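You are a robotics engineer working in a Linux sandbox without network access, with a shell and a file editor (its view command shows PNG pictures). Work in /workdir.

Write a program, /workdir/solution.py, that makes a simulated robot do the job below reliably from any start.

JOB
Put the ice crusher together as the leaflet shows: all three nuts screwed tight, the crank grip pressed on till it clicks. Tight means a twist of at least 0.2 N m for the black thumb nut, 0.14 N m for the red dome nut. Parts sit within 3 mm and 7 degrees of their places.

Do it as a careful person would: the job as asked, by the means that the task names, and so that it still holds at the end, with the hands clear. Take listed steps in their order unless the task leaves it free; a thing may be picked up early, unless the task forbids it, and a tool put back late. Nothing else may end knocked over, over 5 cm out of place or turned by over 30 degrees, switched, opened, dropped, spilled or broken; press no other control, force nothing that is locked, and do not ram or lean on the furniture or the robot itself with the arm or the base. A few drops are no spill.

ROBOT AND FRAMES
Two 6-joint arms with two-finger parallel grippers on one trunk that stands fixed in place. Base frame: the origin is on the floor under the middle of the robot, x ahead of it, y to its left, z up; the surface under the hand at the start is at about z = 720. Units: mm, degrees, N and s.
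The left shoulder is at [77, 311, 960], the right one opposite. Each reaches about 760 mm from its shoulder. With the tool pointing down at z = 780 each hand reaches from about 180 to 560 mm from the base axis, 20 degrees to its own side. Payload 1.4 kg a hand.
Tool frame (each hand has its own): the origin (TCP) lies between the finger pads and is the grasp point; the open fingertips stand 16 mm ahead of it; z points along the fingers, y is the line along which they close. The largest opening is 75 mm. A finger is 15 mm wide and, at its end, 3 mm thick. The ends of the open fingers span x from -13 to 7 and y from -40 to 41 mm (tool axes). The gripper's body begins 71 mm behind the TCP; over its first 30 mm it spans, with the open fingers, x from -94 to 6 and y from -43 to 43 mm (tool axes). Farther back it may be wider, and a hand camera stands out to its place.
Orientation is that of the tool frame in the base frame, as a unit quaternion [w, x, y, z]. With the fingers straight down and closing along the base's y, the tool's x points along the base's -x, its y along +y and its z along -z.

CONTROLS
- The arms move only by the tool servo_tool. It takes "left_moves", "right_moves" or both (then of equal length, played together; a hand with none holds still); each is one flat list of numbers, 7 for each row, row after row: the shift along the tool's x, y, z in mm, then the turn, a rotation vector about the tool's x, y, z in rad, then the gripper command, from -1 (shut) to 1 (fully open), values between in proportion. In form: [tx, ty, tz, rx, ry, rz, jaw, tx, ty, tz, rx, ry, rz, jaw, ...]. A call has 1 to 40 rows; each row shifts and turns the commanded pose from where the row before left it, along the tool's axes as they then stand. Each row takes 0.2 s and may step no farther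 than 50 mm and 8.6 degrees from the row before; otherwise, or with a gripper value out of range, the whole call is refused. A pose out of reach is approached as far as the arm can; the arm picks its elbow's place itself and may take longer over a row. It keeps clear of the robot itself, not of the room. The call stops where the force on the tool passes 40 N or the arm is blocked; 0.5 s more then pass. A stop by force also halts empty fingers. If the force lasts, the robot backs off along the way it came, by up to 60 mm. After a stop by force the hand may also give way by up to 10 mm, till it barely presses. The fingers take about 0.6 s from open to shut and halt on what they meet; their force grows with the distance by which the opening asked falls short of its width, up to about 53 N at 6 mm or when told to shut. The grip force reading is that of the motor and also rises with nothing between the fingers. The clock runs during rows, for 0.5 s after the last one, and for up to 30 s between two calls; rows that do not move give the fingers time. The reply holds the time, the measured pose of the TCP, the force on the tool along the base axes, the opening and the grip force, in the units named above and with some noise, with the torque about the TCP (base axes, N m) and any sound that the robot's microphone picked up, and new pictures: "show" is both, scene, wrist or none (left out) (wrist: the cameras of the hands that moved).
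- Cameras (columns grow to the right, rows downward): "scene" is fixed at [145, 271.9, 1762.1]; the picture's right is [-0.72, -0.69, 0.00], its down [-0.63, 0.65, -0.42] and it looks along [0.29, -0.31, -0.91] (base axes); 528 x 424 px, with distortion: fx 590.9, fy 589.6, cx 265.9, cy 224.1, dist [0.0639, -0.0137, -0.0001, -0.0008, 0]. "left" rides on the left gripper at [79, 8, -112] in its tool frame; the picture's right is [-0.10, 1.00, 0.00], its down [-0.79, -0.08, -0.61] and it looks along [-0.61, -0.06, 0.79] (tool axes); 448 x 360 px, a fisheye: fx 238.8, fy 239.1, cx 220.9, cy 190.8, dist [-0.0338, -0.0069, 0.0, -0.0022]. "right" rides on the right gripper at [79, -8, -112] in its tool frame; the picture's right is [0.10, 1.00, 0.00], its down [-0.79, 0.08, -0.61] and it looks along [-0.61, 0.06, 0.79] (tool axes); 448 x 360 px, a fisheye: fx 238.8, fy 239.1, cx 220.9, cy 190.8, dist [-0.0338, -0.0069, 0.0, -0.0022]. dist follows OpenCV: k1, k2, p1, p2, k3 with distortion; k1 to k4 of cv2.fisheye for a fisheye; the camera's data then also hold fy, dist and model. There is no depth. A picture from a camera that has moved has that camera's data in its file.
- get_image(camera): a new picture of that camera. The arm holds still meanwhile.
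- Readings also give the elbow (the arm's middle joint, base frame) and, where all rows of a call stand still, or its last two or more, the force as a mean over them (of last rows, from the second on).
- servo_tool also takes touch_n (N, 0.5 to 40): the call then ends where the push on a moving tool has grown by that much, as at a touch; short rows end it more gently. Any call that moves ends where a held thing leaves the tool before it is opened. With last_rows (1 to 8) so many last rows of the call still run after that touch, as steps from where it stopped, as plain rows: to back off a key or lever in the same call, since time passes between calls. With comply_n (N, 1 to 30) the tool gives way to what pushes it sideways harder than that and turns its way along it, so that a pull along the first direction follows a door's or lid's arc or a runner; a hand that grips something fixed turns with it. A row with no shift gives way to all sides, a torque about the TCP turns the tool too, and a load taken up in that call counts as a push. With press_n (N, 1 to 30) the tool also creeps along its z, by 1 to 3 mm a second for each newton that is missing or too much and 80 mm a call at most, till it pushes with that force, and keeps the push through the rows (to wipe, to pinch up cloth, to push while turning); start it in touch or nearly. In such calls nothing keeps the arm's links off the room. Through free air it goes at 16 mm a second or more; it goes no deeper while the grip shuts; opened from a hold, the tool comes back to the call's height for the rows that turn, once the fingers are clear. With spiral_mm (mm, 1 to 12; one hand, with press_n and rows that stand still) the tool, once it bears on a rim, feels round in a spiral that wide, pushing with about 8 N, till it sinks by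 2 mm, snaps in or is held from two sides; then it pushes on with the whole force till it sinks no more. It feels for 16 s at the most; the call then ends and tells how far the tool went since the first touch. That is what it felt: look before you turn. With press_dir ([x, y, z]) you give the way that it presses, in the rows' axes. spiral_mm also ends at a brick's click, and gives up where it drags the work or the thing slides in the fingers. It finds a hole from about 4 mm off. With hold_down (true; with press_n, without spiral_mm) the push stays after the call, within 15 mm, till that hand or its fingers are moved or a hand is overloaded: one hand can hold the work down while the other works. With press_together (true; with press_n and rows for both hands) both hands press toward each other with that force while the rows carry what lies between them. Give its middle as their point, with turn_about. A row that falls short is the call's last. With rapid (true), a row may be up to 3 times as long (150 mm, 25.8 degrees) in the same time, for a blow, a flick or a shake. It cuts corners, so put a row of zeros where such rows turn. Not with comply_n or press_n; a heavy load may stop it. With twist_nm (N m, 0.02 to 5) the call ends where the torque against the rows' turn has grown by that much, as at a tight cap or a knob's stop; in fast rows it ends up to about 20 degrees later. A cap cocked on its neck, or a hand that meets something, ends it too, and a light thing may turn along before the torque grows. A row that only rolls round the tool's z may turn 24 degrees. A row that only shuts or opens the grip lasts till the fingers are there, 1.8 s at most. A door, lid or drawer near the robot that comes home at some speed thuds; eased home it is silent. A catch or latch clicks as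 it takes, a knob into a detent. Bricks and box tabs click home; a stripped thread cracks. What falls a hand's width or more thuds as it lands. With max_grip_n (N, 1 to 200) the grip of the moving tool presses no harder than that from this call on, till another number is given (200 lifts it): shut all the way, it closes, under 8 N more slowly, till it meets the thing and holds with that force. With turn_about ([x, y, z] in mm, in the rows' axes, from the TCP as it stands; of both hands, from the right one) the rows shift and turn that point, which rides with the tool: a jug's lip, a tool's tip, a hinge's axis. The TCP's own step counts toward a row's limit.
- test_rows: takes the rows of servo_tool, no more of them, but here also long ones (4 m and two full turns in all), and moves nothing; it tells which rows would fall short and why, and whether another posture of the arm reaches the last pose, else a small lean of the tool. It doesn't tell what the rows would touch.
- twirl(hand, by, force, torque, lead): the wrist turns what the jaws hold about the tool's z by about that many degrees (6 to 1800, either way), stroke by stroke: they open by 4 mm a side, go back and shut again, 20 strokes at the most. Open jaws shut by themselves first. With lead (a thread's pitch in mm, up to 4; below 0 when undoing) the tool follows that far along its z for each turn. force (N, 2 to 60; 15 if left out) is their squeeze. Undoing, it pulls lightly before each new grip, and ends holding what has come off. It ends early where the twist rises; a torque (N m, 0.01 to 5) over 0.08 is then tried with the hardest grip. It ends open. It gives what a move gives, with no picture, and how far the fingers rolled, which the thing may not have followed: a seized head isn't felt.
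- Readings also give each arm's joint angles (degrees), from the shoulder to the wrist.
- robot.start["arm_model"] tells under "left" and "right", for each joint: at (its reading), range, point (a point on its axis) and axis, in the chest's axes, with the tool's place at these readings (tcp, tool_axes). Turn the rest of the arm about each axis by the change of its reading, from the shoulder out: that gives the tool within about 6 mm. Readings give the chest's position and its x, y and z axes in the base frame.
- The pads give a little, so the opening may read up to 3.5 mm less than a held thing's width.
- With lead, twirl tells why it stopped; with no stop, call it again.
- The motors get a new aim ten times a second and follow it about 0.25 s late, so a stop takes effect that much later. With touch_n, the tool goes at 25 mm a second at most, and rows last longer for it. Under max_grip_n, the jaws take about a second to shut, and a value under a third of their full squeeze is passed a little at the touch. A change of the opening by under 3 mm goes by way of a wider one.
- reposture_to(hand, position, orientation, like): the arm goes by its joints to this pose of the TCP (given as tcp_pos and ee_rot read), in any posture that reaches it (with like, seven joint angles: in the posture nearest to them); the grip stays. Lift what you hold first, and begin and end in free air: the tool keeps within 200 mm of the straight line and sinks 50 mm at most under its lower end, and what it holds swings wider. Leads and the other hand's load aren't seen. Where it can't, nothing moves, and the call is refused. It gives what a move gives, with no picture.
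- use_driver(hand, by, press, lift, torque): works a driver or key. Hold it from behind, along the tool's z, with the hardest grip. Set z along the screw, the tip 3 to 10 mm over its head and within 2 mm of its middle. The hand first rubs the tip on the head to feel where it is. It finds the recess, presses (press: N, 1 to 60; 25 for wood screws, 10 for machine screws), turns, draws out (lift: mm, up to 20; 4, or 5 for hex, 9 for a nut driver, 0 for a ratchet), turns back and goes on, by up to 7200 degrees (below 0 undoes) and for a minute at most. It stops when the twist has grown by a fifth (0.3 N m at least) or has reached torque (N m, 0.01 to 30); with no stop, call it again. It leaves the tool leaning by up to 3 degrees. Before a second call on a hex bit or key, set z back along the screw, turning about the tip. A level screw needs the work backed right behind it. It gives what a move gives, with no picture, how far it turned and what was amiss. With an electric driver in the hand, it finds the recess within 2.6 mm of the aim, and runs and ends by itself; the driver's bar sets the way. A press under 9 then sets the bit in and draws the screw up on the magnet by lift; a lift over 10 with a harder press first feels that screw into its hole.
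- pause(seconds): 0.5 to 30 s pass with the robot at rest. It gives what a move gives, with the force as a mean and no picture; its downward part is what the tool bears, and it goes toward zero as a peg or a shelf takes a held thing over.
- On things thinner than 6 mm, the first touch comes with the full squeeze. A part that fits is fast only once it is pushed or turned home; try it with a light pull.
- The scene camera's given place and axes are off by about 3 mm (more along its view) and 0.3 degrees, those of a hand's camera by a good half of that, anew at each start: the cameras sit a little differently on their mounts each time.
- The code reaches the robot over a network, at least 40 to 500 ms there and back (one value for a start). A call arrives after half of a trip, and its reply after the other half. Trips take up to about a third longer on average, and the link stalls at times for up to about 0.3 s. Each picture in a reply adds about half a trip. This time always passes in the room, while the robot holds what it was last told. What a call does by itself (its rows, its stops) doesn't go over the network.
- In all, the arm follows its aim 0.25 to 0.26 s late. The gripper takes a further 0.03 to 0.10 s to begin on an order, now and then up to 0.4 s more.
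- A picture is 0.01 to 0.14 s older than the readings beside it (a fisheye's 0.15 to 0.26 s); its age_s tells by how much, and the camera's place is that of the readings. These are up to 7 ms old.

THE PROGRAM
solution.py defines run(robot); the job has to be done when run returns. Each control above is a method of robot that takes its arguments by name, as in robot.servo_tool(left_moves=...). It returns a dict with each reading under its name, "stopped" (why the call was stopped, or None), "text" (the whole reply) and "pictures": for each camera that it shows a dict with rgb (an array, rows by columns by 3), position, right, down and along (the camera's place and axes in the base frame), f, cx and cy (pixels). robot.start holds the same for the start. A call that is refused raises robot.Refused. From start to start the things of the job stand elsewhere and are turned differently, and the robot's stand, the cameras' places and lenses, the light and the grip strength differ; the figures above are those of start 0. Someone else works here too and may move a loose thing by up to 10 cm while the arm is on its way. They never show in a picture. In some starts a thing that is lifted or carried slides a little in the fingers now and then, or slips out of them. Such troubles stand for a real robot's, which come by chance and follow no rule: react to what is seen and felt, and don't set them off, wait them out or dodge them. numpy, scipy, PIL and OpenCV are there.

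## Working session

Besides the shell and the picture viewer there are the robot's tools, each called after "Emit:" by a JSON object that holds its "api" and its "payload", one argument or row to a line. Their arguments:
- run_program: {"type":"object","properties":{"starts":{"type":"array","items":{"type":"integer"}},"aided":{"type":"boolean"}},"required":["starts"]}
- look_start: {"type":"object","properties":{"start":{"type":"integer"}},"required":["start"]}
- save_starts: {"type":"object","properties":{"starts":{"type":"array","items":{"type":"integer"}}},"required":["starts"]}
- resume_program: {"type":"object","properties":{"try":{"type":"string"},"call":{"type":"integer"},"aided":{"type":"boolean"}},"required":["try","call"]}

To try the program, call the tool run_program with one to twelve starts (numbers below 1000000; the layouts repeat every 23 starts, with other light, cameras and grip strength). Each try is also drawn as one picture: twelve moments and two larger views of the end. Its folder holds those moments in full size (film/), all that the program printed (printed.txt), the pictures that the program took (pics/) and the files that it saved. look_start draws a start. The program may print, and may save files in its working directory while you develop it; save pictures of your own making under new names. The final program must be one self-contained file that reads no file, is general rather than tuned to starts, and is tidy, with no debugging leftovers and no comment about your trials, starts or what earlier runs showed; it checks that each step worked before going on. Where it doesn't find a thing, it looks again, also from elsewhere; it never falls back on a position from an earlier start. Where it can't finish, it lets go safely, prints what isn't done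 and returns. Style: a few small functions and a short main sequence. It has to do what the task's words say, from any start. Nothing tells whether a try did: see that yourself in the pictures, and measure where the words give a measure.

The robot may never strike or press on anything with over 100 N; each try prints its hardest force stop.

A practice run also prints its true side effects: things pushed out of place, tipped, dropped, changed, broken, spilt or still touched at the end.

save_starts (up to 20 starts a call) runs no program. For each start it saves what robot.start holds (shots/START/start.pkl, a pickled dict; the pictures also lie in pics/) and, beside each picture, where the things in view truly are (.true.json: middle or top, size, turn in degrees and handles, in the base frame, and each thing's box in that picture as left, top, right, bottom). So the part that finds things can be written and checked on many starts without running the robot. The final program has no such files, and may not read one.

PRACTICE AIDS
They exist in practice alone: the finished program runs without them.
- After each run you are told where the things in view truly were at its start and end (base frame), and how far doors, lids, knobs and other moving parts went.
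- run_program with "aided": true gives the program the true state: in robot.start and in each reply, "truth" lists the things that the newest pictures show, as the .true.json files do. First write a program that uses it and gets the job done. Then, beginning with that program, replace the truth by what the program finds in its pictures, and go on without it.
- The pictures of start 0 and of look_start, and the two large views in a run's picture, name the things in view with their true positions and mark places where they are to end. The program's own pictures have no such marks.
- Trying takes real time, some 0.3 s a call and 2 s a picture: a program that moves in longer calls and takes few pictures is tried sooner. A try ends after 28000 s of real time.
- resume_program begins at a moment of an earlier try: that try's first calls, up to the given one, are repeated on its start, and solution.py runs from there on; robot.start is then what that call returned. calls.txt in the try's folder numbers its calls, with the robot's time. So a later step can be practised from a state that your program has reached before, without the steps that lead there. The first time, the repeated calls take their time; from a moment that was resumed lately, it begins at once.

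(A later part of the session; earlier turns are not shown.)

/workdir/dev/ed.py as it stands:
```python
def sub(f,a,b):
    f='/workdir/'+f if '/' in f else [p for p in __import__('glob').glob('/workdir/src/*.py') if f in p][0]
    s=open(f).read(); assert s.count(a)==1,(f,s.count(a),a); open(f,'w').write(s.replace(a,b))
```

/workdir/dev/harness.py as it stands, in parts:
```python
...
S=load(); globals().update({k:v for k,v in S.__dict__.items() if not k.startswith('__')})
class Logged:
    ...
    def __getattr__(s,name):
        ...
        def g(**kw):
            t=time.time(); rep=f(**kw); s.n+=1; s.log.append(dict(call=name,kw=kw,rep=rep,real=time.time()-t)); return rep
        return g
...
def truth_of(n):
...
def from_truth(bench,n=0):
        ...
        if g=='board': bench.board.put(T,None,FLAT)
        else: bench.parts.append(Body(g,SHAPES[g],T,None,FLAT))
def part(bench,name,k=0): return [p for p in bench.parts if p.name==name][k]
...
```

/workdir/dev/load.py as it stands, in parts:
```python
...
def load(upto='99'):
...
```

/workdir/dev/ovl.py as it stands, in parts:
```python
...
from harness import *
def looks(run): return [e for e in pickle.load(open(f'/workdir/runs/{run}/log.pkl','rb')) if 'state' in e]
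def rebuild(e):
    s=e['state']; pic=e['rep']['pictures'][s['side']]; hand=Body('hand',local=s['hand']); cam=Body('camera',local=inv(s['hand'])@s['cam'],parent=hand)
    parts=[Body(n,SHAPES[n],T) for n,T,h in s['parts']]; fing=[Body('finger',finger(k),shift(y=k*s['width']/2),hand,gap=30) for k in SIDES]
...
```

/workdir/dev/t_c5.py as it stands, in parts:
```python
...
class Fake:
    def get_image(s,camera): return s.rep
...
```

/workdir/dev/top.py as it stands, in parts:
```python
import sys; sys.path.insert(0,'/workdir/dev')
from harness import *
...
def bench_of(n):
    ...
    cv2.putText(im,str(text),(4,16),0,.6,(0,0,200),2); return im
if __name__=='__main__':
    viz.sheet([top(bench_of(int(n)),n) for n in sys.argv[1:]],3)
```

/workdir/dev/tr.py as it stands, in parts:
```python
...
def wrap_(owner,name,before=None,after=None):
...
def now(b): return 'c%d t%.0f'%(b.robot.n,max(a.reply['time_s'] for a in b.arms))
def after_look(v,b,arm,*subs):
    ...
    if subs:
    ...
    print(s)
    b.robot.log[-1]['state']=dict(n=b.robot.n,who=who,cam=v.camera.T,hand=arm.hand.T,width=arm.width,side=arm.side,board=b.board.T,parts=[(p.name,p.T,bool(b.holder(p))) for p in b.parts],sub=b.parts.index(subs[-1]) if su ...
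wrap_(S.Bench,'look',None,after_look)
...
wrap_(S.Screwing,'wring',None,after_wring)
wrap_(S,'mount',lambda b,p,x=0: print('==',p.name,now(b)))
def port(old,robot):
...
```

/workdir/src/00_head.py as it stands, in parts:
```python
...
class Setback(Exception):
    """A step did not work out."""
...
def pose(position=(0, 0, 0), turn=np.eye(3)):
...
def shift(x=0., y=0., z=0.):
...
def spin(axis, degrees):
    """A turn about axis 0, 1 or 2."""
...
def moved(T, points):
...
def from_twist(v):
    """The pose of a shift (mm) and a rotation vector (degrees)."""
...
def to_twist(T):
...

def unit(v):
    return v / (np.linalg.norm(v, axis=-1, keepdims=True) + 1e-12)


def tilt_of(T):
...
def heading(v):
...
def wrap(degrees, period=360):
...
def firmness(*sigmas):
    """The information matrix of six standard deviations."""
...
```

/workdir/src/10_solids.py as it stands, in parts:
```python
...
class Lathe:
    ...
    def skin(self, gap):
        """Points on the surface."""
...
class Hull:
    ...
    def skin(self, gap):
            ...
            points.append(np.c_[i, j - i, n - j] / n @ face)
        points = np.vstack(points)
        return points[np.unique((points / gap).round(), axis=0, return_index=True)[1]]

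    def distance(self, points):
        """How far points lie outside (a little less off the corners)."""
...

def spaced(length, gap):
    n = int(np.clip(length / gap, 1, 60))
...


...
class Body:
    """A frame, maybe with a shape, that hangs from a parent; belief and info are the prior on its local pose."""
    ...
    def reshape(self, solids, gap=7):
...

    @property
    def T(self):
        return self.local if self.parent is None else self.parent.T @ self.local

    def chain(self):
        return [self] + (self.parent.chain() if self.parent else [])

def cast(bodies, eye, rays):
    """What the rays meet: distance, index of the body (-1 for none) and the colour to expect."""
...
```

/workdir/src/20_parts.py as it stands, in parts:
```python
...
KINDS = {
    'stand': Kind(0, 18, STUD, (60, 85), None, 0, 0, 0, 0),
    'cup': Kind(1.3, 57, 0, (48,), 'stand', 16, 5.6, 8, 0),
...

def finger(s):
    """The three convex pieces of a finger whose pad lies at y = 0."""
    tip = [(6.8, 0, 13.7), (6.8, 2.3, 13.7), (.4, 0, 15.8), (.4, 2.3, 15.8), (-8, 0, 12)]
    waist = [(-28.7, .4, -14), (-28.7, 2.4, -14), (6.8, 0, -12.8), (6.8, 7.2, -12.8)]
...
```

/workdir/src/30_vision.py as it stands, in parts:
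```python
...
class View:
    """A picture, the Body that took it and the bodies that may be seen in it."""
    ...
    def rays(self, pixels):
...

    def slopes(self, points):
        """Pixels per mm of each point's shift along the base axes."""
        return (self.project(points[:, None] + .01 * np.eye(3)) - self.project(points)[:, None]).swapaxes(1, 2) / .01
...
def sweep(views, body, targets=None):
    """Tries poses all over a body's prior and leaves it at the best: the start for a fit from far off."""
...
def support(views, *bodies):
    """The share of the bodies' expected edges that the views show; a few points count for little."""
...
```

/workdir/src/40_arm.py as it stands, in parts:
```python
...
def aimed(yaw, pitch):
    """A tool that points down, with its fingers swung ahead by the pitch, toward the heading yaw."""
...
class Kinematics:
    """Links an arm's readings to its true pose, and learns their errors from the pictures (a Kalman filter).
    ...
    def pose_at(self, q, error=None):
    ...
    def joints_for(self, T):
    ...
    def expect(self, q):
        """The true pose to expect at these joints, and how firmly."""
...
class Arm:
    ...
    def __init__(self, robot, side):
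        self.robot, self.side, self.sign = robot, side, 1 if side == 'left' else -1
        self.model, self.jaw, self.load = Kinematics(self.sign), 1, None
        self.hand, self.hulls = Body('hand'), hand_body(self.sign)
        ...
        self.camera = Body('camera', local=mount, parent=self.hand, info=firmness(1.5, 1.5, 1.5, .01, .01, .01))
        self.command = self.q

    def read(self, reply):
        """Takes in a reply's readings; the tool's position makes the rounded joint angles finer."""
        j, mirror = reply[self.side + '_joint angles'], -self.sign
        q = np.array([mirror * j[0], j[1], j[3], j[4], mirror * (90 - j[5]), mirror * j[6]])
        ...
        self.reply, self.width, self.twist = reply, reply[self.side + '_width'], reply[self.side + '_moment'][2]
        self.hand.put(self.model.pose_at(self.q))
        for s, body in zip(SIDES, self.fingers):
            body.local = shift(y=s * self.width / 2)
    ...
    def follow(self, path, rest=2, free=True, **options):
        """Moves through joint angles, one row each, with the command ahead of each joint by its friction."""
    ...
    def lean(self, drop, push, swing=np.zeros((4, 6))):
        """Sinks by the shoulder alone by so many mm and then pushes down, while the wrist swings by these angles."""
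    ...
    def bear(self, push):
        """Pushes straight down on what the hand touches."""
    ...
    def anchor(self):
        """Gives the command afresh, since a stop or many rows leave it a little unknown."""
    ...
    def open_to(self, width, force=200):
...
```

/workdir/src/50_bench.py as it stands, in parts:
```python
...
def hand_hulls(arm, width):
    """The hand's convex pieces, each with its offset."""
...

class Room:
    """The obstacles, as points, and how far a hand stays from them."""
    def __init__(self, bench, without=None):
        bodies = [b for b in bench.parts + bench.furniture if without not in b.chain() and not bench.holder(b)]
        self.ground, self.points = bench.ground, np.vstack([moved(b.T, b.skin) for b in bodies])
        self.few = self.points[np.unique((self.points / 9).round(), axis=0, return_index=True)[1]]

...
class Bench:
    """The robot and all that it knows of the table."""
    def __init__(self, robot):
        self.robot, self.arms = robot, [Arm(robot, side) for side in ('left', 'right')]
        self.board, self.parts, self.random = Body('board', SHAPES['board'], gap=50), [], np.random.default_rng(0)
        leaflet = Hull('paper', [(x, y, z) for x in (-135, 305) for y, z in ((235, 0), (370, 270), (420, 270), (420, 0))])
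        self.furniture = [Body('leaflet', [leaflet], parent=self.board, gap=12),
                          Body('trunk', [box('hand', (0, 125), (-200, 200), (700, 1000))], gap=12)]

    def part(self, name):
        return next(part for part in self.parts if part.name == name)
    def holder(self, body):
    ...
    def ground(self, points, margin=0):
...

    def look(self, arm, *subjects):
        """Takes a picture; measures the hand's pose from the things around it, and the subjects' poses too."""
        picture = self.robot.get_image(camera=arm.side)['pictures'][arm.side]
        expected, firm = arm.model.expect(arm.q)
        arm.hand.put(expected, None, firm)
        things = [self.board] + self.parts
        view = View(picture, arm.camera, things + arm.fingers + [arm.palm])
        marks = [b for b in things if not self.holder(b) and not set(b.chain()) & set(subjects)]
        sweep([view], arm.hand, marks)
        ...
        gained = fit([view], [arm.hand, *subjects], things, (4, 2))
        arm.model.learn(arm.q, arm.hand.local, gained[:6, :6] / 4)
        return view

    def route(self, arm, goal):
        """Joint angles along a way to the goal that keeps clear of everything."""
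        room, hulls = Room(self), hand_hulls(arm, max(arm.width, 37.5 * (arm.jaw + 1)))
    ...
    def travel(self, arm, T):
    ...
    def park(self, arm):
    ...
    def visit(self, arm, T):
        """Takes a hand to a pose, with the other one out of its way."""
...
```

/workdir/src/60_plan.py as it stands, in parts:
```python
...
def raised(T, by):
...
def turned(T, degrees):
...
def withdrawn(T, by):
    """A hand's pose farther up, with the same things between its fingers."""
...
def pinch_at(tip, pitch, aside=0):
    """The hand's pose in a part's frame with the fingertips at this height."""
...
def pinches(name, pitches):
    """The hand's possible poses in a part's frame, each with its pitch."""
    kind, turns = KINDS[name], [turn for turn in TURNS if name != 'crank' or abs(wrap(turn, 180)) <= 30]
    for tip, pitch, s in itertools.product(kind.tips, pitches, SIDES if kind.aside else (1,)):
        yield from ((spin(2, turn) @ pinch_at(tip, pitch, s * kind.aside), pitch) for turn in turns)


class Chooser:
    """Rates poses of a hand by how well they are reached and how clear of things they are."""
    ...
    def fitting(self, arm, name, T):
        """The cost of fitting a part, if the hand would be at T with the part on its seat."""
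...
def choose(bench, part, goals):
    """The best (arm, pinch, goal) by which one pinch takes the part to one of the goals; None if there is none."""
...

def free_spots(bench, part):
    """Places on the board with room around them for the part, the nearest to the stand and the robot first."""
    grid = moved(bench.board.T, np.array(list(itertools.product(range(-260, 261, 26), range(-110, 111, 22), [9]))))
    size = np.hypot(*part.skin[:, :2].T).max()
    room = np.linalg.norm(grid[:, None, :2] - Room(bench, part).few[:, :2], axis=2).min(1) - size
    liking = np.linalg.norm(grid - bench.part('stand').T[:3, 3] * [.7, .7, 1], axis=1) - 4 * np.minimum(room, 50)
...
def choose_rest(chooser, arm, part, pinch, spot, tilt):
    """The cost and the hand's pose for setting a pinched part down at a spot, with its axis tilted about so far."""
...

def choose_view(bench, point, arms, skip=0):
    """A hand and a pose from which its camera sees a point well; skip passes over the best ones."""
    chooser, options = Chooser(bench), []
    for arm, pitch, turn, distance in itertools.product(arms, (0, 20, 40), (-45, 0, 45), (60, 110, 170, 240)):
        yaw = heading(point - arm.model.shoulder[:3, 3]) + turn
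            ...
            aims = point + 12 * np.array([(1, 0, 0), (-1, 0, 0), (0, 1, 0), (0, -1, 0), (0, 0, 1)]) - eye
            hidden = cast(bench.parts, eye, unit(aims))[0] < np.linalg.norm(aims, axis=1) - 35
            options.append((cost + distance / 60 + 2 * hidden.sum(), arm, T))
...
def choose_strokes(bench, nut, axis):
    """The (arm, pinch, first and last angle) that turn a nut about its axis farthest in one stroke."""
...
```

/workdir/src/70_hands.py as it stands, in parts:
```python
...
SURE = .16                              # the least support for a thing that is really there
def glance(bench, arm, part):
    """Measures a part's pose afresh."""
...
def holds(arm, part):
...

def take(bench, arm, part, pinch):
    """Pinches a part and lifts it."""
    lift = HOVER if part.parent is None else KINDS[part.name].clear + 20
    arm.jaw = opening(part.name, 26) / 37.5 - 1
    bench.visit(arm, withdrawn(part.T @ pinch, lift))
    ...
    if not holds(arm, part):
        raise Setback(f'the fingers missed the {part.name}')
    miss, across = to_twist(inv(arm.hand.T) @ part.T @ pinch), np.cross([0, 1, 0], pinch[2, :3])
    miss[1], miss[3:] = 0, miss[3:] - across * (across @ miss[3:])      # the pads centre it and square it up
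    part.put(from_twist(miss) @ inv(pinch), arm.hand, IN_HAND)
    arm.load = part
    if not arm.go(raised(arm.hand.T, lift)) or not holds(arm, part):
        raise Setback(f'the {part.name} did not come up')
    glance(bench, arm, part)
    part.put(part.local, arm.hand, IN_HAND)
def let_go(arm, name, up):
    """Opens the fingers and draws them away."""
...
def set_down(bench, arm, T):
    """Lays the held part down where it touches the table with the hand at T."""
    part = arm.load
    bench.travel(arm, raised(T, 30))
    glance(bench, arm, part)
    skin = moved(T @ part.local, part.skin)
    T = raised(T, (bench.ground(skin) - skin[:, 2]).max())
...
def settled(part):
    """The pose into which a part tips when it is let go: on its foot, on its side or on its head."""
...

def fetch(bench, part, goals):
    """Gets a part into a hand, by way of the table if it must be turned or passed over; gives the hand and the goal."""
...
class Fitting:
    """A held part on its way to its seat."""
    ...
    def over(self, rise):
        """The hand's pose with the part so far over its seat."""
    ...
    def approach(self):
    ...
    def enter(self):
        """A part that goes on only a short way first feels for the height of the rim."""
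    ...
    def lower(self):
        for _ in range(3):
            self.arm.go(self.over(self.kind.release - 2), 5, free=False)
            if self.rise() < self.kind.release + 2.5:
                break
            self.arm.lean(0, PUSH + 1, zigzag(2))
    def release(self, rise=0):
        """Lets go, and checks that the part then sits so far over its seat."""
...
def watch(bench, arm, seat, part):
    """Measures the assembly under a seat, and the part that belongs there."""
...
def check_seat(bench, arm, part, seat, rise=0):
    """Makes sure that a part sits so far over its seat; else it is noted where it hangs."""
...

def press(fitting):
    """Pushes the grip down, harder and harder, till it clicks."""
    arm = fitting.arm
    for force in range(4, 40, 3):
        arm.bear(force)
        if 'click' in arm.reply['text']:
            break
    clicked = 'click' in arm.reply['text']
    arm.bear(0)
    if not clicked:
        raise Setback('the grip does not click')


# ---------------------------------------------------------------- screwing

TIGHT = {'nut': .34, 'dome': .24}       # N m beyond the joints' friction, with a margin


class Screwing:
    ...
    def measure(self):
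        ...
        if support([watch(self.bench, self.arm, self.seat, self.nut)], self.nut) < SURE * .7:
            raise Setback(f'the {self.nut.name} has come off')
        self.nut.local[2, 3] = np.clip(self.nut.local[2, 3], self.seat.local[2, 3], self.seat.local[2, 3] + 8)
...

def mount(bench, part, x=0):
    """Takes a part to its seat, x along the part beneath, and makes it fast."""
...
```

```bash
cd /workdir; python3 - <<'E'
import sys; sys.path.insert(0,'dev')
from ed import sub
# ---- head
sub('00_',"def unit(v):",'''def adjoint(T):
    """Takes a small twist from the frame T to the frame in which T is given."""
    return np.block([[T[:3, :3], np.cross(T[:3, 3], T[:3, :3].T).T * DEG], [np.zeros((3, 3)), T[:3, :3]]])


def unit(v):''')
sub('20_',"'stand': Kind(0, 18, STUD, (60, 85), None, 0, 0, 0, 0)","'stand': Kind(0, 18, 0, (45, 70), None, 0, 0, 0, 0)")
sub('10_',"""        points = np.vstack(points)
        return points[np.unique((points / gap).round(), axis=0, return_index=True)[1]]
""","""        return thinned(np.vstack([self.corners, *points]), gap)
""")
sub('10_',"def spaced(length, gap):",'''def thinned(points, gap):
    return points[np.unique((points / gap).round(), axis=0, return_index=True)[1]]


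def spaced(length, gap):''')
sub('50_',"self.few = self.points[np.unique((self.points / 9).round(), axis=0, return_index=True)[1]]","self.few = thinned(self.points, 9)")
# ---- vision
sub('30_',"""    def slopes(self, points):
        \"\"\"Pixels per mm""",'''    def freeze(self, arm):
        """Makes the view independent of the hand's later moves, and blanks out the hand."""
        pixels = np.indices(self.usable.shape)[::-1, ::4, ::4].transpose(1, 2, 0)
        hidden = cast(arm.fingers + [arm.palm], self.camera.T[:3, 3], self.rays(pixels.reshape(-1, 2)))[1] >= 0
        hidden = cv2.resize(np.uint8(hidden).reshape(pixels.shape[:2]), self.usable.shape[::-1])
        self.usable &= cv2.dilate(hidden, np.ones((13, 13))) == 0
        self.camera = Body('camera', local=arm.camera.local, parent=copy.copy(arm.hand))
        return self

    def slopes(self, points):
        """Pixels per mm''')
# ---- arm
sub('40_',"self.model, self.jaw, self.load = Kinematics(self.sign), 1, None","self.model, self.jaw, self.load, self.clicked = Kinematics(self.sign), 1, None, False")
sub('40_',"""        self.hand.put(self.model.pose_at(self.q))
""","""        self.clicked |= any(sound in reply['text'].partition('heard')[2] for sound in ('snap', 'click'))
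        self.hand.put(self.model.pose_at(self.q))
""")
sub('40_',"""                self.command = self.q
                return False
""","""                self.command = self.q
                if self.load and 'left the tool' in self.reply['text']:
                    raise Setback(f'the {self.load.name} has slipped out')
                return False
""")
# ---- bench
sub('50_','''    def look(self, arm, *subjects):
        """Takes a picture; measures the hand's pose from the things around it, and the subjects' poses too."""
        picture = self.robot.get_image(camera=arm.side)['pictures'][arm.side]
        expected, firm = arm.model.expect(arm.q)
        arm.hand.put(expected, None, firm)
        things = [self.board] + self.parts
        view = View(picture, arm.camera, things + arm.fingers + [arm.palm])
''','''    def shoot(self, arm):
        picture = self.robot.get_image(camera=arm.side)['pictures'][arm.side]
        expected, firm = arm.model.expect(arm.q)
        arm.hand.put(expected, None, firm)
        return View(picture, arm.camera, [self.board, *self.parts, *arm.fingers, arm.palm])

    def look(self, arm, *subjects):
        """Takes a picture; measures the hand's pose from the things around it, and the subjects' poses too."""
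        view, things = self.shoot(arm), [self.board] + self.parts
''')
sub('50_',"""gained[:6, :6] / 4)
        return view
""","""gained[:6, :6] / 4)
        if arm.load in subjects:
            track(view, arm.load)
        return view
""")
sub('50_',"class Room:",'''def track(view, part):
    """A held part may have slid between the pads, so it is also sought farther off."""
    local, belief, info, found = part.local, part.belief, part.info, support([view], part)
    part.put(local, part.parent, adjoint(local).T @ firmness(4, .6, 4, 1.5, 7, 1.5) @ adjoint(local))
    sweep([view], part, [part])
    fit([view], [part], [part], (6, 4, 2))
    off, gain = to_twist(inv(belief) @ part.local), support([view], part) - found
    if gain > (.01 if off @ IN_HAND @ off > 16 else .08):
        part.put(part.local, part.parent, IN_HAND)
    else:
        part.local, part.belief, part.info = local, belief, info


class Room:''')
# ---- plan
sub('60_','''    kind, turns = KINDS[name], [turn for turn in TURNS if name != 'crank' or abs(wrap(turn, 180)) <= 30]
    for tip, pitch, s in itertools.product(kind.tips, pitches, SIDES if kind.aside else (1,)):
        yield from ((spin(2, turn) @ pinch_at(tip, pitch, s * kind.aside), pitch) for turn in turns)
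''','''    kind, places = KINDS[name], [spin(2, turn) for turn in TURNS if name != 'crank' or abs(wrap(turn, 180)) <= 30]
    if name == 'stand':
        places = [shift(s * STUD) @ place for s in SIDES for place in places if s * place[0, 0] < .6]
    for tip, pitch, s in itertools.product(kind.tips, pitches, SIDES if kind.aside else (1,)):
        if name != 'stand' or pitch >= 30 + 10 * (tip < 70):
            yield from ((place @ pinch_at(tip, pitch, s * kind.aside), pitch) for place in places)
''')
sub('60_','''def free_spots(bench, part):
    """Places on the board with room around them for the part, the nearest to the stand and the robot first."""
''','''def free_spots(bench, part):
    """Places on the board with room around them for the part, the nearest to the stand and the robot first."""
    taken = np.vstack([Room(bench, part).few, *bench.kept_free])
''')
sub('60_',"grid[:, None, :2] - Room(bench, part).few[:, :2]","grid[:, None, :2] - thinned(taken[:, :2], 9)")
sub('50_',"        self.furniture = [","        self.kept_free = []\n        self.furniture = [")
sub('60_','''def choose_view(bench, point, arms, skip=0):''','''def handy(T, reach):
    """Whether a stand at T is well within reach."""
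    points = moved(T, np.array([(0, 0, 0), (-STUD, 0, 0), (STUD, 0, 0)]))
    radii = np.hypot(points[:, 0] - 60, abs(points[:, 1]) - 300)
    return radii[0] < reach and radii.max() < reach + 25 and points[:, 0].min() > 270


def glide(start, end, pace):
    """Poses of the stand on its way from one pose to another, at most so many mm or degrees apart."""
    step = to_twist(inv(start) @ end)
    return [start @ from_twist(step * k) for k in np.linspace(0, 1, int(np.linalg.norm(step) / pace) + 2)]


def choose_berth(bench, stand):
    """The nearest place within reach to drag the stand to, and the parts that lie in the way."""
    plate, options = stand.solids[0], []
    loose = [(part, moved(part.T, thinned(part.skin, 8))) for part in bench.parts if not part.parent and part is not stand]
    for x, y, turn in itertools.product(range(-150, 151, 25), range(-60, 61, 15), (-20, 0, 20)):
        T = bench.board.T @ shift(x, y, BOARD - TABLE) @ spin(2, turn)
        T = T @ spin(2, 180 * (T[:3, 0] @ stand.T[:3, 0] < 0))
        if handy(T, 520) and (bench.ground(moved(T, plate.corners)) == BOARD).all():
            way = [inv(at) for at in glide(stand.T, T, 20)]
            blocking = [part for part, skin in loose if min(plate.distance(moved(back, skin)).min() for back in way) < 18]
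            cost = np.linalg.norm(to_twist(inv(stand.T) @ T)) + sum(15 + part.radius for part in blocking)
            options.append((cost, T, blocking))
    if not options:
        raise Setback('there is no place within reach for the stand')
    return min(options, key=lambda option: option[0])[1:]


def choose_view(bench, point, arms, skip=0, distances=(60, 110, 170, 240)):''')
sub('60_',"(-45, 0, 45), (60, 110, 170, 240)):","(-45, 0, 45), distances):")
# ---- hands
sub('70_','''def take(bench, arm, part, pinch):
    """Pinches a part and lifts it."""
    lift = HOVER if part.parent is None else KINDS[part.name].clear + 20
    arm.jaw''','''def grasp(bench, arm, part, pinch, lift):
    """Comes down from so high and pinches a part."""
    arm.jaw''')
sub('70_','''        raise Setback(f'the fingers missed the {part.name}')
''','''        raise Setback(f'the fingers missed the {part.name}')


def take(bench, arm, part, pinch):
    """Pinches a part and lifts it."""
    lift = HOVER if part.parent is None else KINDS[part.name].clear + 20
    grasp(bench, arm, part, pinch, lift)
''')
sub('70_','''    bench.travel(arm, raised(T, 30))
    glance(bench, arm, part)
''','''    bench.travel(arm, raised(T, 30))
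    bench.look(arm, part)
''')
sub('70_',"def fetch(bench, part, goals):",'''def put_aside(bench, arm):
    """Sets the held part down, as upright as may be, where there is room."""
    part, chooser = arm.load, Chooser(bench)
    tilt = 90 * (tilt_of(inv(part.local)) < 105)
    for spot in free_spots(bench, part):
        cost, T = choose_rest(chooser, arm, part, inv(part.local), spot, tilt)
        if cost < 8:
            return set_down(bench, arm, T)
    raise Setback(f'there is no room to lay the {part.name} down')


def fetch(bench, part, goals):''')
sub('70_','''def press(fitting):
    """Pushes the grip down, harder and harder, till it clicks."""
    arm = fitting.arm
    for force in range(4, 40, 3):
        arm.bear(force)
        if 'click' in arm.reply['text']:
            break
    clicked = 'click' in arm.reply['text']
    arm.bear(0)
    if not clicked:
        raise Setback('the grip does not click')
''','''def press(fitting):
    """Pushes the grip down till it has clicked, and leaves the crank along the stand."""
    arm, crank = fitting.arm, fitting.seat.parent
    fitting.lower()
    for force in range(6, 22, 3):
        arm.bear(force)
        if arm.clicked:
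            break
    arm.bear(0)
    if not arm.clicked:
        raise Setback('the grip does not click')
    fitting.look()
    askew = wrap(heading(crank.T[:2, 0]) - heading(fitting.bench.part('stand').T[:2, 0]), 180)
    if abs(askew) > 3:
        crank.put(turned(crank.belief, -askew), crank.parent, SWIVELS)
        arm.go(fitting.over(0), 3, free=False)
''')
s=open('src/70_hands.py').read(); s=s[:s.index('def mount(bench, part, x=0):')].rstrip()+'\n\n\n'; open('src/70_hands.py','w').write(s)
E
cat > src/80_find.py <<'E'
# ---------------------------------------------------------------- finding things

def detect(bench, views, part):
    raise NotImplementedError


def look_over(bench, points, skip=0):
    """Views from well above onto some points of the table."""
    views, plans = [], []
    for point in points:
        with contextlib.suppress(Setback):
            plans.append(choose_view(bench, point, bench.arms, skip, (230, 270)))
    for arm, T in sorted(plans, key=lambda plan: plan[0].sign):
        bench.visit(arm, T)
        views.append(bench.look(arm).freeze(arm))
    return views


def all_over(bench):
    return moved(bench.board.T, np.array(list(itertools.product((-230, 0, 230), (-100, 100), [0]))))


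def survey(bench):
    """Finds the board and the stand from high up, and then all the parts from nearer."""
    views = []
    for arm in bench.arms:
        for turn, reach, pitch in ((-35, 340, 0), (15, 300, -10)):
            arm.go(raised(arm.model.shoulder, 45) @ spin(2, turn * arm.sign) @ shift(reach) @ aimed(0, pitch), 40)
            view = bench.shoot(arm)
            fit([view], [arm.camera], arm.fingers, (4, 2))
            views.append(view.freeze(arm))
        arm.anchor()
    detect(bench, views, bench.board)
    detect(bench, views, Body('stand', SHAPES['stand']))
    views = look_over(bench, all_over(bench))
    for name, _ in STEPS:
        detect(bench, views, Body(name, SHAPES[name]))


def search(bench, part):
    """Finds a part that is not where it was: nearby at first, then all over the table."""
    near = np.r_[part.T[:2, 3], BOARD]
    if part in bench.parts:
        bench.parts.remove(part)
    for attempt in range(4):
        around = near + np.array([(0, 0, 0), (-50, 80, 0), (-50, -80, 0)])
        if detect(bench, look_over(bench, all_over(bench) if attempt % 2 else around, attempt // 2), part):
            return
    raise Setback(f'the {part.name} is nowhere to be seen')


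E
cat > src/90_main.py <<'E'
# ---------------------------------------------------------------- the job

STEPS = (('cup', 0), ('housing', 0), ('bush', 0), ('ring', 0), ('rotor', 0), ('hopper', 0), ('nut', -STUD), ('nut', STUD),
         ('lid', 0), ('crank', 0), ('dome', 0), ('grip', PIN))


def drag(bench, stand, berth):
    """Pulls the stand over the board by one of its posts."""
    plan = choose(bench, stand, [berth])
    if not plan:
        raise Setback('no hand can pull the stand nearer')
    arm, pinch, _ = plan
    grasp(bench, arm, stand, pinch, 25)
    held = inv(stand.T) @ arm.hand.T
    arm.follow([arm.model.joints_for(T @ held) for T in glide(stand.T, berth, 5)], free=False)
    stand.put(flattened(arm.hand.T @ inv(held)), None, firmness(5, 5, .05, .05, .05, 8))
    let_go(arm, 'stand', 30)
    glance(bench, arm, stand)


def flattened(T):
    return shift(*T[:2, 3], BOARD) @ spin(2, heading(T[:2, 0]))


def draw_near(bench, stand):
    """Brings a stand that is too far off within reach, after clearing its way."""
    while not handy(stand.T, 548):
        berth, blocking = choose_berth(bench, stand)
        bench.kept_free = [moved(T, stand.solids[0].skin(15)) for T in glide(stand.T, berth, 20)]
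        for part in blocking:
            plan = choose(bench, part, [part.T])
            if not plan:
                raise Setback(f'the {part.name} is in the way of the stand')
            take(bench, plan[0], part, plan[1])
            put_aside(bench, plan[0])
        drag(bench, stand, berth)
        bench.kept_free = []


def mount(bench, part, seat):
    """Takes a part to its seat and sets it on."""
    turns = (0, 180) if part.name in ('housing', 'hopper', 'crank') else TURNS
    arm, goal = fetch(bench, part, [pose(seat.T[:3, 3], bench.part('stand').T[:3, :3]) @ spin(2, a) for a in turns])
    seat.local = seat.local @ spin(2, heading((inv(seat.T) @ goal)[:2, 0]))
    fitting, arm.clicked = Fitting(bench, arm, seat), False
    view = fitting.approach()
    if part.name == 'crank':
        engage(fitting, view)
    else:
        fitting.enter()
        press(fitting) if part.name == 'grip' else fitting.lower()
    fitting.release(KINDS[part.name].release if part.name in TIGHT else 0)


def back_off(bench, arm):
    """Draws a hand up out of whatever it was doing; it keeps only what it really holds."""
    if arm.load and not holds(arm, arm.load):
        arm.load.put(arm.load.T)
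        arm.load = None
    if arm.load:
        near = np.hypot(*(arm.load.T - bench.part('stand').T)[:2, 3]) < 100
        top = max(moved(part.T, part.skin)[:, 2].max() for part in bench.parts if not bench.holder(part))
        arm.go(raised(arm.hand.T, max((top if near else BOARD) + 15 - arm.load.T[2, 3], 5)), 8)
    elif Room(bench).gap(hand_hulls(arm, arm.width), arm.hand.T, 25) < 25:
        arm.open_to(min(75, arm.width + 14))
        arm.go(withdrawn(arm.hand.T, 50))
    arm.anchor()


def recheck(bench, part):
    """Looks at a loose part, and searches for it if it has gone."""
    try:
        arm, T = choose_view(bench, moved(part.T, part.middle), bench.arms, 0, (170, 240))
        bench.visit(arm, T)
        glance(bench, arm, part)
    except Setback:
        search(bench, part)


def recover(bench, part, seat):
    """Frees the hands after a setback, and finds out where the stand and the part now are."""
    for arm in bench.arms:
        back_off(bench, arm)
    for arm in bench.arms:
        if arm.load:
            put_aside(bench, arm)
    recheck(bench, bench.part('stand'))
    if part.parent is None or part.info is LEANING:
        if part in bench.parts and np.hypot(*(part.T - seat.T)[:2, 3]) < 25:
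            with contextlib.suppress(Setback):
                return check_seat(bench, None, part, seat, KINDS[part.name].release * (part.name in TIGHT))
            if part.parent:
                return
        recheck(bench, part) if part.info is not None else search(bench, part)


def install(bench, name, x):
    """Carries out one step of the leaflet, with a few fresh tries after setbacks."""
    seat = Body('seat', local=shift(x, 0, KINDS[name].seat), parent=bench.part(KINDS[name].base))
    loose = [part for part in bench.parts if part.name == name and part.parent is None]
    part = min(loose, key=lambda p: np.linalg.norm(p.T - seat.T)) if loose else Body(name, SHAPES[name], seat.T @ shift(-150))
    for attempt in range(7):
        try:
            if attempt or not loose:
                recover(bench, part, seat)
            if name == 'cup':
                draw_near(bench, seat.parent)
            if part.parent is not seat.parent or part.info is LEANING:
                mount(bench, part, seat)
            if name in TIGHT:
                Screwing(bench, part, seat).run()
            return
        except Setback as trouble:
            print(f'Setback: {trouble}.')
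    raise Setback(f'the {name} could not be fitted')


def stand_clear(bench):
    """Lays down what a hand still holds and takes both hands away."""
    for arm in bench.arms:
        with contextlib.suppress(Setback, bench.robot.Refused):
            back_off(bench, arm)
            if arm.load:
                put_aside(bench, arm)
        with contextlib.suppress(Setback, bench.robot.Refused):
            bench.park(arm)


def run(robot):
    bench, steps = Bench(robot), list(STEPS)
    try:
        survey(bench)
        while steps:
            install(bench, *steps[0])
            steps.pop(0)
        print('The ice crusher is put together.')
    except (Setback, robot.Refused) as trouble:
        print(f'Stopped: {trouble}. Not done: {", ".join(name for name, _ in steps)}.')
    stand_clear(bench)
E
sed -n '/^def check_seat/,/^def hex/p' src/70_hands.py
```

```text
def check_seat(bench, arm, part, seat, rise=0):
    """Makes sure that a part sits so far over its seat; else it is noted where it hangs."""
    crank = part.name == 'crank'
    for attempt in range(3):
        if attempt:
            arm, T = choose_view(bench, moved(seat.T, part.middle * 1.6 * UP), [arm], attempt - 1)
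            bench.visit(arm, T)
        part.put(raised(seat.local, rise) @ spin(1, 4 * crank), seat.parent, firmness(.7, .7, 3, 2, 2, 3 + 4 * crank))
        view = watch(bench, arm, seat, part)
        off = to_twist(inv(part.belief) @ part.local)
        if support([view], part) > SURE and abs(off[2]) < 2.2 and np.hypot(*off[3:5]) < 5:
            return part.put(turned(part.belief, off[5]), seat.parent, SWIVELS if crank else SEATED)
    poses = []
    for height in np.arange(0, KINDS[part.name].entry + 3, 6):
        part.put(raised(seat.local, height), seat.parent, firmness(2, 2, 3, 5, 5, 5))
        sweep([view], part, [part])
        fit([view], [part], [part], (4, 2))
        poses.append((support([view], part), part.local))
    part.put(max(poses, key=lambda pair: pair[0])[1], seat.parent, LEANING)
    raise Setback(f'the {part.name} does not sit right')


def hex_corners(view, rotor):
```

```bash
cd /workdir; python3 - <<'E'
import sys; sys.path.insert(0,'dev')
from ed import sub
sub('50_',"for b in bench.parts + bench.furniture if","for b in bench.known + bench.furniture if")
sub('50_',"""        self.board, self.parts, self.random = Body('board', SHAPES['board'], gap=50), [], np.random.default_rng(0)
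""","""        self.board, self.random = Body('board', SHAPES['board'], gap=50), np.random.default_rng(0)
        self.parts = [Body(name, SHAPES[name]) for name in ['stand'] + [name for name, _ in STEPS]]
""")
sub('50_',"    def part(self, name):",'''    @property
    def known(self):
        """The parts whose whereabouts are known; a lost one has no prior."""
        return [part for part in self.parts if self.holder(part) or part.chain()[-1].info is not None]

    def part(self, name):''')
sub('50_',"[self.board, *self.parts, *arm.fingers, arm.palm]","[self.board, *self.known, *arm.fingers, arm.palm]")
sub('50_',"[self.board] + self.parts\n","[self.board] + self.known\n")
sub('60_',"for part in bench.parts if not part.parent and","for part in bench.known if not part.parent and")
sub('60_',"cast(bench.parts, eye","cast(bench.known, eye")
sub('90_',"""STEPS = (('cup', 0), ('housing', 0), ('bush', 0), ('ring', 0), ('rotor', 0), ('hopper', 0), ('nut', -STUD), ('nut', STUD),
         ('lid', 0), ('crank', 0), ('dome', 0), ('grip', PIN))


""","")
sub('20_',"""

def finger(s):""","""
# The leaflet's order, with each seat's place along the part beneath.
STEPS = (('cup', 0), ('housing', 0), ('bush', 0), ('ring', 0), ('rotor', 0), ('hopper', 0), ('nut', -STUD), ('nut', STUD),
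         ('lid', 0), ('crank', 0), ('dome', 0), ('grip', PIN))


def finger(s):""")
s=open('src/70_hands.py').read(); a=s.index('def check_seat'); b=s.index('def hex_corners')
s=s[:a]+'''def check_seat(bench, arm, part, seat, rise=0, slack=2.2):
    """Makes sure that a part sits so far over its seat; else it is noted where it hangs, or as lost."""
    crank = part.name == 'crank'
    for attempt in range(arm is None, 3):
        if attempt:
            arm, T = choose_view(bench, moved(seat.T, part.middle * 1.6 * UP), [arm] if arm else bench.arms, attempt - 1)
            bench.visit(arm, T)
        part.put(raised(seat.local, rise) @ spin(1, 4 * crank), seat.parent, firmness(.7, .7, 3, 2, 2, 3 + 4 * crank))
        view = watch(bench, arm, seat, part)
        off = to_twist(inv(part.belief) @ part.local)
        if support([view], part) > SURE and abs(off[2]) < slack and np.hypot(*off[3:5]) < 5:
            return part.put(turned(part.belief, off[5]), seat.parent, SWIVELS if crank else SEATED)
    poses = []
    for height in np.arange(0, KINDS[part.name].entry + 3, 6):
        part.put(raised(seat.local, height), seat.parent, firmness(2, 2, 3, 5, 5, 5))
        sweep([view], part, [part])
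        fit([view], [part], [part], (4, 2))
        poses.append((support([view], part), part.local))
    found, local = max(poses, key=lambda pair: pair[0])
    part.put(local, seat.parent, LEANING) if found > SURE else part.put(seat.T)
    raise Setback(f'the {part.name} does not sit right')


'''+s[b:]
open('src/70_hands.py','w').write(s)
sub('70_',"""            raise Setback(f'the {self.nut.name} has come off')""","""            self.nut.put(self.nut.T)
            raise Setback(f'the {self.nut.name} has come off')""")
sub('80_',"""    detect(bench, views, bench.board)
    detect(bench, views, Body('stand', SHAPES['stand']))
    views = look_over(bench, all_over(bench))
    for name, _ in STEPS:
        detect(bench, views, Body(name, SHAPES[name]))
""","""    detect(bench, views, bench.board)
    detect(bench, views, bench.part('stand'))
    views = look_over(bench, all_over(bench))
    for part in bench.parts[1:]:
        detect(bench, views, part)
""")
sub('80_',"""    near = np.r_[part.T[:2, 3], BOARD]
    if part in bench.parts:
        bench.parts.remove(part)
""","""    near = np.r_[part.T[:2, 3], BOARD + 70 * (part.name == 'stand')]
    part.put(part.T)
""")
s=open('src/90_main.py').read(); a=s.index('def recover'); b=s.index('def stand_clear')
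s=s[:a]+'''def recover(bench, part, seat):
    """Frees the hands after a setback, and finds out where the stand and the part now are."""
    for arm in bench.arms:
        back_off(bench, arm)
        if arm.load:
            put_aside(bench, arm)
    recheck(bench, bench.part('stand'))
    if not seated(part) and np.hypot(*(part.T - seat.T)[:2, 3]) < 25:
        thread = KINDS[part.name].release / 2 * (part.name in TIGHT)
        with contextlib.suppress(Setback):
            check_seat(bench, None, part, seat, thread, thread + 2.2)
    if part.parent is None:
        recheck(bench, part)


def seated(part):
    return part.parent is not None and part.info is not LEANING


def install(bench, name, x):
    """Carries out one step of the leaflet, with fresh tries after setbacks."""
    seat = Body('seat', local=shift(x, 0, KINDS[name].seat), parent=bench.part(KINDS[name].base))
    part = min((part for part in bench.parts if part.name == name and part.parent is None),
               key=lambda part: np.linalg.norm(part.T - seat.T))
    for attempt in range(7):
        try:
            if attempt or part not in bench.known:
                recover(bench, part, seat)
            if name in ('cup', 'housing'):
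                draw_near(bench, seat.parent)
            if not seated(part):
                mount(bench, part, seat)
            if name in TIGHT:
                Screwing(bench, part, seat).run()
            return
        except Setback as trouble:
            print(f'Setback: {trouble}.')
    raise Setback(f'the {name} could not be fitted')


'''+s[b:]
open('src/90_main.py','w').write(s)
sub('90_',"for part in bench.parts if not bench.holder(part))","for part in bench.known if not bench.holder(part))")
sub('90_',"""    try:
        arm, T = choose_view(bench, moved(part.T, part.middle), bench.arms, 0, (170, 240))
        bench.visit(arm, T)
        glance(bench, arm, part)
    except Setback:
        search(bench, part)
""","""    if part in bench.known:
        with contextlib.suppress(Setback):
            arm, T = choose_view(bench, moved(part.T, part.middle), bench.arms, 0, (170, 240))
            bench.visit(arm, T)
            return glance(bench, arm, part)
    search(bench, part)
""")
sub('90_',"""    while not handy(stand.T, 548):
""","""    for _ in range(3):
        if handy(stand.T, 548):
            return
""")
sub('dev/harness.py',"""        else: bench.parts.append(Body(g,SHAPES[g],T,None,FLAT))""","""        else: next(p for p in bench.parts if p.name==g and p.info is None).put(T,None,FLAT)""")
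sub('dev/harness.py',"""t=time.time(); rep=f(**kw); s.n+=1; s.log.append(dict(call=name,kw=kw,rep=rep,real=time.time()-t)); return rep""",
"""t=time.time(); rep=f(**kw); s.n+=1; lean=dict(rep)
            if name=='get_image': lean['pictures']={c:{k:v for k,v in p.items() if k!='rgb'} for c,p in rep['pictures'].items()}; lean['text']=''
            s.log.append(dict(call=name,n=s.n,kw={k:v for k,v in kw.items() if 'moves' not in k},rep=lean,real=time.time()-t)); return rep""")
sub('dev/ovl.py',"""def looks(run): return [e for e in pickle.load(open(f'/workdir/runs/{run}/log.pkl','rb')) if 'state' in e]""",
"""def pictures(run):
    L=[e for e in pickle.load(open(f'/workdir/runs/{run}/log.pkl','rb')) if e['call']=='get_image']
    fs=sorted((f for f in glob.glob(f'/workdir/runs/{run}/pics/*.png') if not os.path.basename(f).startswith('000')),key=lambda f:int(os.path.basename(f).split('_')[0]))
    for e,f in zip(L,fs[len(fs)-len(L):]): e['file']=f
    return L
def picture(e):
    p=next(iter(e['rep']['pictures'].values())); return p if 'rgb' in p else dict(p,rgb=cv2.imread(e['file'])[...,::-1].copy())
def looks(run): return [e for e in pictures(run) if 'state' in e]""")
sub('dev/ovl.py',"pic=e['rep']['pictures'][s['side']]","pic=picture(e)")
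sub('dev/tr.py',"parts=[(p.name,p.T,bool(b.holder(p))) for p in b.parts],sub=b.parts.index(subs[-1]) if subs and subs[-1] in b.parts else None)","parts=[(p.name,p.T,bool(b.holder(p))) for p in b.known],sub=b.known.index(subs[-1]) if subs and subs[-1] in b.known else None)")
sub('dev/tr.py',"wrap_(S,'mount',lambda b,p,x=0: print('==',p.name,now(b)))","""wrap_(S,'install',lambda b,name,x: print('==',name,now(b),'cpu %.0f'%time.process_time()))
def after_shoot(v,b,arm): b.robot.log[-1]['shot']=dict(q=arm.q,hand=arm.hand.T,info=arm.hand.info,mount=arm.camera.local,width=arm.width,side=arm.side)
wrap_(S.Bench,'shoot',None,after_shoot)""")
E
cat > dev/plan.py <<'E'
"""offline run of the planner over layouts"""
import sys; sys.path.insert(0,'/workdir/dev')
from top import *
def f1(v): return '['+' '.join('%.0f'%x for x in np.ravel(v))+']'
def fake_take(b,arm,p,G):
    print(' %s:%s%.0f J3 %.0f'%(p.name,arm.side[0],180-tilt_of(G),arm.model.joints_for(p.T@G)[2]),end=''); p.put(inv(G),arm.hand,IN_HAND); arm.load=p
def fake_down(b,arm,T):
    p=arm.load; arm.hand.put(T); b.lay(p,settled(p)); arm.load=None; print(' DOWN',f1(p.T[:3,3]),'tilt %.0f'%tilt_of(p.T),end='')
def fake_drag(b,st,berth):
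    pl=choose(b,st,[berth]); print(' DRAG',f1(berth[:2,3]),'%.0f'%heading(berth[:2,0]),pl and (pl[0].side,round(180-tilt_of(pl[1])),pl[0].model.joints_for(st.T@pl[1]).round(),pl[0].model.joints_for(berth@pl[1]).round())); st.put(berth,None,FLAT)
S.take,S.set_down,S.drag=fake_take,fake_down,fake_drag
def go(n,spin_=0):
    b=bench_of(n); t0=time.process_time(); print('==',n,end='')
    for t in truth_of(n):
        if t['tilt']>45:
            p=min(b.parts,key=lambda p:np.linalg.norm(p.T[:2,3]-t['centre'][:2])); b.lay(p,shift(*t['centre'])@spin(2,t['yaw']+spin_)@spin(1,t['tilt'])@shift(z=-7.5))
    for name,x in STEPS:
        seat=Body('seat',local=shift(x,0,KINDS[name].seat),parent=b.part(KINDS[name].base))
        p=min((p for p in b.parts if p.name==name and p.parent is None),key=lambda p:np.linalg.norm(p.T-seat.T))
        try:
            if name=='cup': S.draw_near(b,seat.parent)
            turns=(0,180) if name in('housing','hopper','crank') else TURNS
            arm,goal=S.fetch(b,p,[pose(seat.T[:3,3],b.part('stand').T[:3,:3])@spin(2,a) for a in turns])
            print('/%.0f'%arm.model.joints_for(raised(goal,KINDS[name].entry)@inv(p.local))[2],end=''); arm.load=None
            seat.local=seat.local@spin(2,heading((inv(seat.T)@goal)[:2,0]))
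        except Setback as e: print(' !!',e,end='')
        p.put(seat.local,seat.parent,SEATED)
        if name in TIGHT:
            s=choose_strokes(b,p,shift(*seat.T[:3,3])); print(' (%s%.0f %.0f)'%(s[0].side[0],180-tilt_of(s[1]),s[2]-s[3]) if s else ' !!NOSTROKE',end='')
    print(' cpu %.0f'%(time.process_time()-t0))
if __name__=='__main__':
    for n in sys.argv[1:]: go(int(n))
E
(python3 dev/plan.py 0 1 2 3 4 5 6 7 8 9 10 11 > tmp/p1.txt 2>&1 &  python3 dev/plan.py 12 13 14 15 16 17 18 19 20 21 22 > tmp/p2.txt 2>&1; wait); cat tmp/p1.txt tmp/p2.txt | sed 's/ J3 /,/g'
```

```text
== 0 cup:l30,94/85 housing:l30,109/71 bush:l42,84/86 ring:r42,121/92 rotor:l52,65/91 hopper:r42,103/88 nut:l30,126/92 (l15 120) nut:r30,126/88 (r15 130) lid:l42,98/89 crank:r42,153/79 dome:l42,106/86 (l42 115) grip:l30,63/73 cpu 19
== 1 cup:r30,66/90 housing:l42,111/82 bush:l42,126/76 ring:r52,39/114 rotor:l42,107/67 hopper:r30,101/79 nut:r52,44/86 (l15 105) nut:r30,66/95 (r15 165) lid:l42,95/78 crank:r30,118/67 dome:r30,128/69 (r42 115) grip:l42,123/86 cpu 23
== 2 cup:l30,139/85 housing:l30,109/71 bush:r42,118/81 ring:r42,73/92 rotor:l42,123/78 hopper:r42,103/88 nut:r52,130/70 (l15 120) nut:r30,135/88 (r15 130) lid:l30,91/67 crank:l42,123/83 dome:l30,122/64 (l42 115) grip:r52,82/104 cpu 20
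== 3 cup:r15,83/101 housing:r42,64/105 bush:r30,141/99 ring:r42,106/126 rotor:r30,126/91 hopper:r30,117/107 nut:r30,151/93 (r15 90) nut:r30,72/121 (r15 200) lid:r15,156/81 crank:r15,132/80 dome:r15,165/78 (r15 125) grip:r15,106/85 cpu 16
== 4 cup:r30,76/73 housing:l30,110/66 bush:l42,100/82 ring:r42,64/85 rotor:l42,129/74 hopper:r42,134/82 !! no hand can take the nut to its place (l30 70) nut:l42,117/85 (r15 135) lid:l42,113/85 crank:r42,107/76 dome:l42,86/82 (l52 120) grip:r52,126/68 cpu 13
== 5 cup:l30,61/85 housing:l30,109/71 bush:l42,122/86 ring:r42,91/92 rotor:r42,77/72 hopper:r42,103/88 nut:l30,69/92 (l15 120) nut:r150,95 DOWN [351 35 741] tilt 90 !! no hand can take the nut to its place (r15 130) lid:l42,98/89 crank:r42,110/79 dome:l42,34/86 (l42 115) grip:r30,106/68 cpu 17
== 6 cup:r15,67/101 housing:r30,58/95 !! no hand can take the bush to its place ring:r42,68/126 rotor:r30,70/91 hopper:r30,129/107 nut:r42,130/101 (r15 90) !! no hand can take the nut to its place (r15 200) lid:r15,156/81 crank:r15,107/80 dome:r15,165/78 (r15 125) grip:r15,72/85 cpu 22
== 7 cup:r30,78/121 housing:r42,75/100 bush:r15,132/80 ring:r42,125/127 rotor:r30,73/92 hopper:r15,132/90 nut:r30,136/94 (r15 100) nut:r15,79/108 (r15 195) lid:r15,160/83 crank:r15,118/82 dome:r30,151/101 (r15 130) grip:r15,165/89 cpu 21
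== 8 cup:r30,65/119 housing:l52,70/77 bush:r42,73/114 ring:l42,134/79 rotor:r30,128/89 hopper:r30,150/106 nut:r15,130/110 (r15 200) nut:l52,138/97 (r15 135) lid:l42,112/69 crank:r42,98/107 dome:r30,114/98 (r30 140) grip:r15,52/90 cpu 23
== 9 cup:l30,127/73 housing:l42,109/79 bush:r42,123/90 ring:r42,85/101 rotor:r42,104/82 hopper:r30,101/79 !! no hand can take the nut to its place (l15 105) nut:r15,111/70 (r15 165) lid:r30,146/72 crank:r42,127/86 dome:l42,85/76 (r42 115) grip:r30,78/77 cpu 25
== 10 cup:r30,94/79 housing:l30,112/71 bush:l42,92/86 ring:r52,68/105 rotor:r42,108/72 hopper:r42,103/88 !! no hand can take the nut to its place (l15 120) nut:r30,65/88 (r15 130) lid:l42,98/89 crank:r42,124/79 dome:l30,87/64 (l42 115) grip:l42,90/70 cpu 24
== 11 rotor:l30,89 DOWN [588 170 729] tilt 0 DRAG [492 14] -110 ('left', 30, array([-22.,  54.,  65.,  31.,   4.,  -6.]), array([-24.,  42.,  88.,  20.,  -6.,  10.]))
 cup:l30,107/84 housing:l30,66/66 !! no hand can take the bush to its place ring:l42,154/95 rotor:l42,94/75 hopper:r42,84/85 nut:l30,110/79 (l15 65) !! no hand can take the nut to its place (r15 150) lid:l42,79/86 crank:r52,110/96 dome:r42,147/78 (l42 110) grip:l42,114/84 cpu 19
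== 12 cup:r30,64/90 housing:l42,111/82 bush:l42,84/76 ring:r42,99/101 rotor:l52,80/82 hopper:r30,101/79 nut:r42,65/73 (l15 105) nut:r15,139/70 (r15 165) lid:r30,135/72 crank:l42,110/74 dome:r30,128/69 (r42 115) grip:l42,115/86 cpu 19
== 13 cup:r42,64/93 housing:l42,97/65 bush:r52,60/92 ring:r42,117/87 rotor:r52,50/85 hopper:r42,95/84 nut:l30,70/66 (l30 90) nut:r30,153/79 (r30 95) lid:r42,148/78 crank:r52,139/85 dome:r42,139/76 (r52 110) grip:l42,130/71 cpu 15
== 14 cup:l30,119/85 housing:l30,109/71 bush:l42,79/86 ring:r42,81/92 rotor:l42,86/78 hopper:r42,103/88 !! no hand can take the nut to its place (l15 120) nut:r30,118/88 (r15 130) lid:l42,98/89 crank:l42,139/83 dome:l42,87/86 (l42 115) grip:r52,64/81 cpu 22
== 15 crank:l15,72 !! there is no room to lay the crank down housing:l52,113/60 bush:l52,153/53 ring:l52,155/66 !! no hand can take the rotor to its place hopper:r52,117 DOWN [456 248 729] tilt 0 hopper:l52,113/63 !! no hand can take the nut to its place !!NOSTROKE nut:l42,115/80 (l42 105) lid:l52,89/56Traceback (most recent call last):
  File "/workdir/dev/plan.py", line 32, in <module>
    for n in sys.argv[1:]: go(int(n))
                           ~~^^^^^^^^
  File "/workdir/dev/plan.py", line 19, in go
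    p=min((p for p in b.parts if p.name==name and p.parent is None),key=lambda p:np.linalg.norm(p.T-seat.T))
ValueError: min() iterable argument is empty
```

```bash
cd /workdir; python3 dev/top.py 4 6 9 10 14 5; python3 - <<'E'
import sys; sys.path.insert(0,'dev')
from top import *
for n in (4,6,9,10,14,5,11,15):
    b=bench_of(n)
    print(n,[(p.name,p.T[:3,3].round().tolist(),round(np.hypot(p.T[0,3]-60,abs(p.T[1,3])-300))) for p in b.parts if p.name in('nut','bush')])
E
```

```text
4 [('bush', [572.0, 176.0, 720.0], 527), ('nut', [187.0, -95.0, 720.0], 241), ('nut', [208.0, 43.0, 724.0], 297)]
6 [('bush', [362.0, -361.0, 729.0], 308), ('nut', [467.0, -497.0, 722.0], 452), ('nut', [424.0, -281.0, 729.0], 364)]
9 [('bush', [399.0, -15.0, 729.0], 443), ('nut', [591.0, -107.0, 720.0], 565), ('nut', [236.0, 39.0, 720.0], 315)]
10 [('bush', [570.0, 135.0, 729.0], 536), ('nut', [601.0, -123.0, 720.0], 569), ('nut', [594.0, 53.0, 720.0], 588)]
14 [('bush', [443.0, -144.0, 729.0], 414), ('nut', [589.0, -13.0, 724.0], 602), ('nut', [378.0, -22.0, 729.0], 422)]
5 [('bush', [333.0, -64.0, 729.0], 361), ('nut', [609.0, 175.0, 720.0], 563), ('nut', [235.0, -118.0, 720.0], 252)]
11 [('bush', [722.0, 97.0, 720.0], 692), ('nut', [352.0, -27.0, 720.0], 400), ('nut', [730.0, 51.0, 720.0], 715)]
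15 [('bush', [347.0, 227.0, 720.0], 296), ('nut', [705.0, -251.0, 720.0], 647), ('nut', [381.0, -56.0, 729.0], 403)]
```

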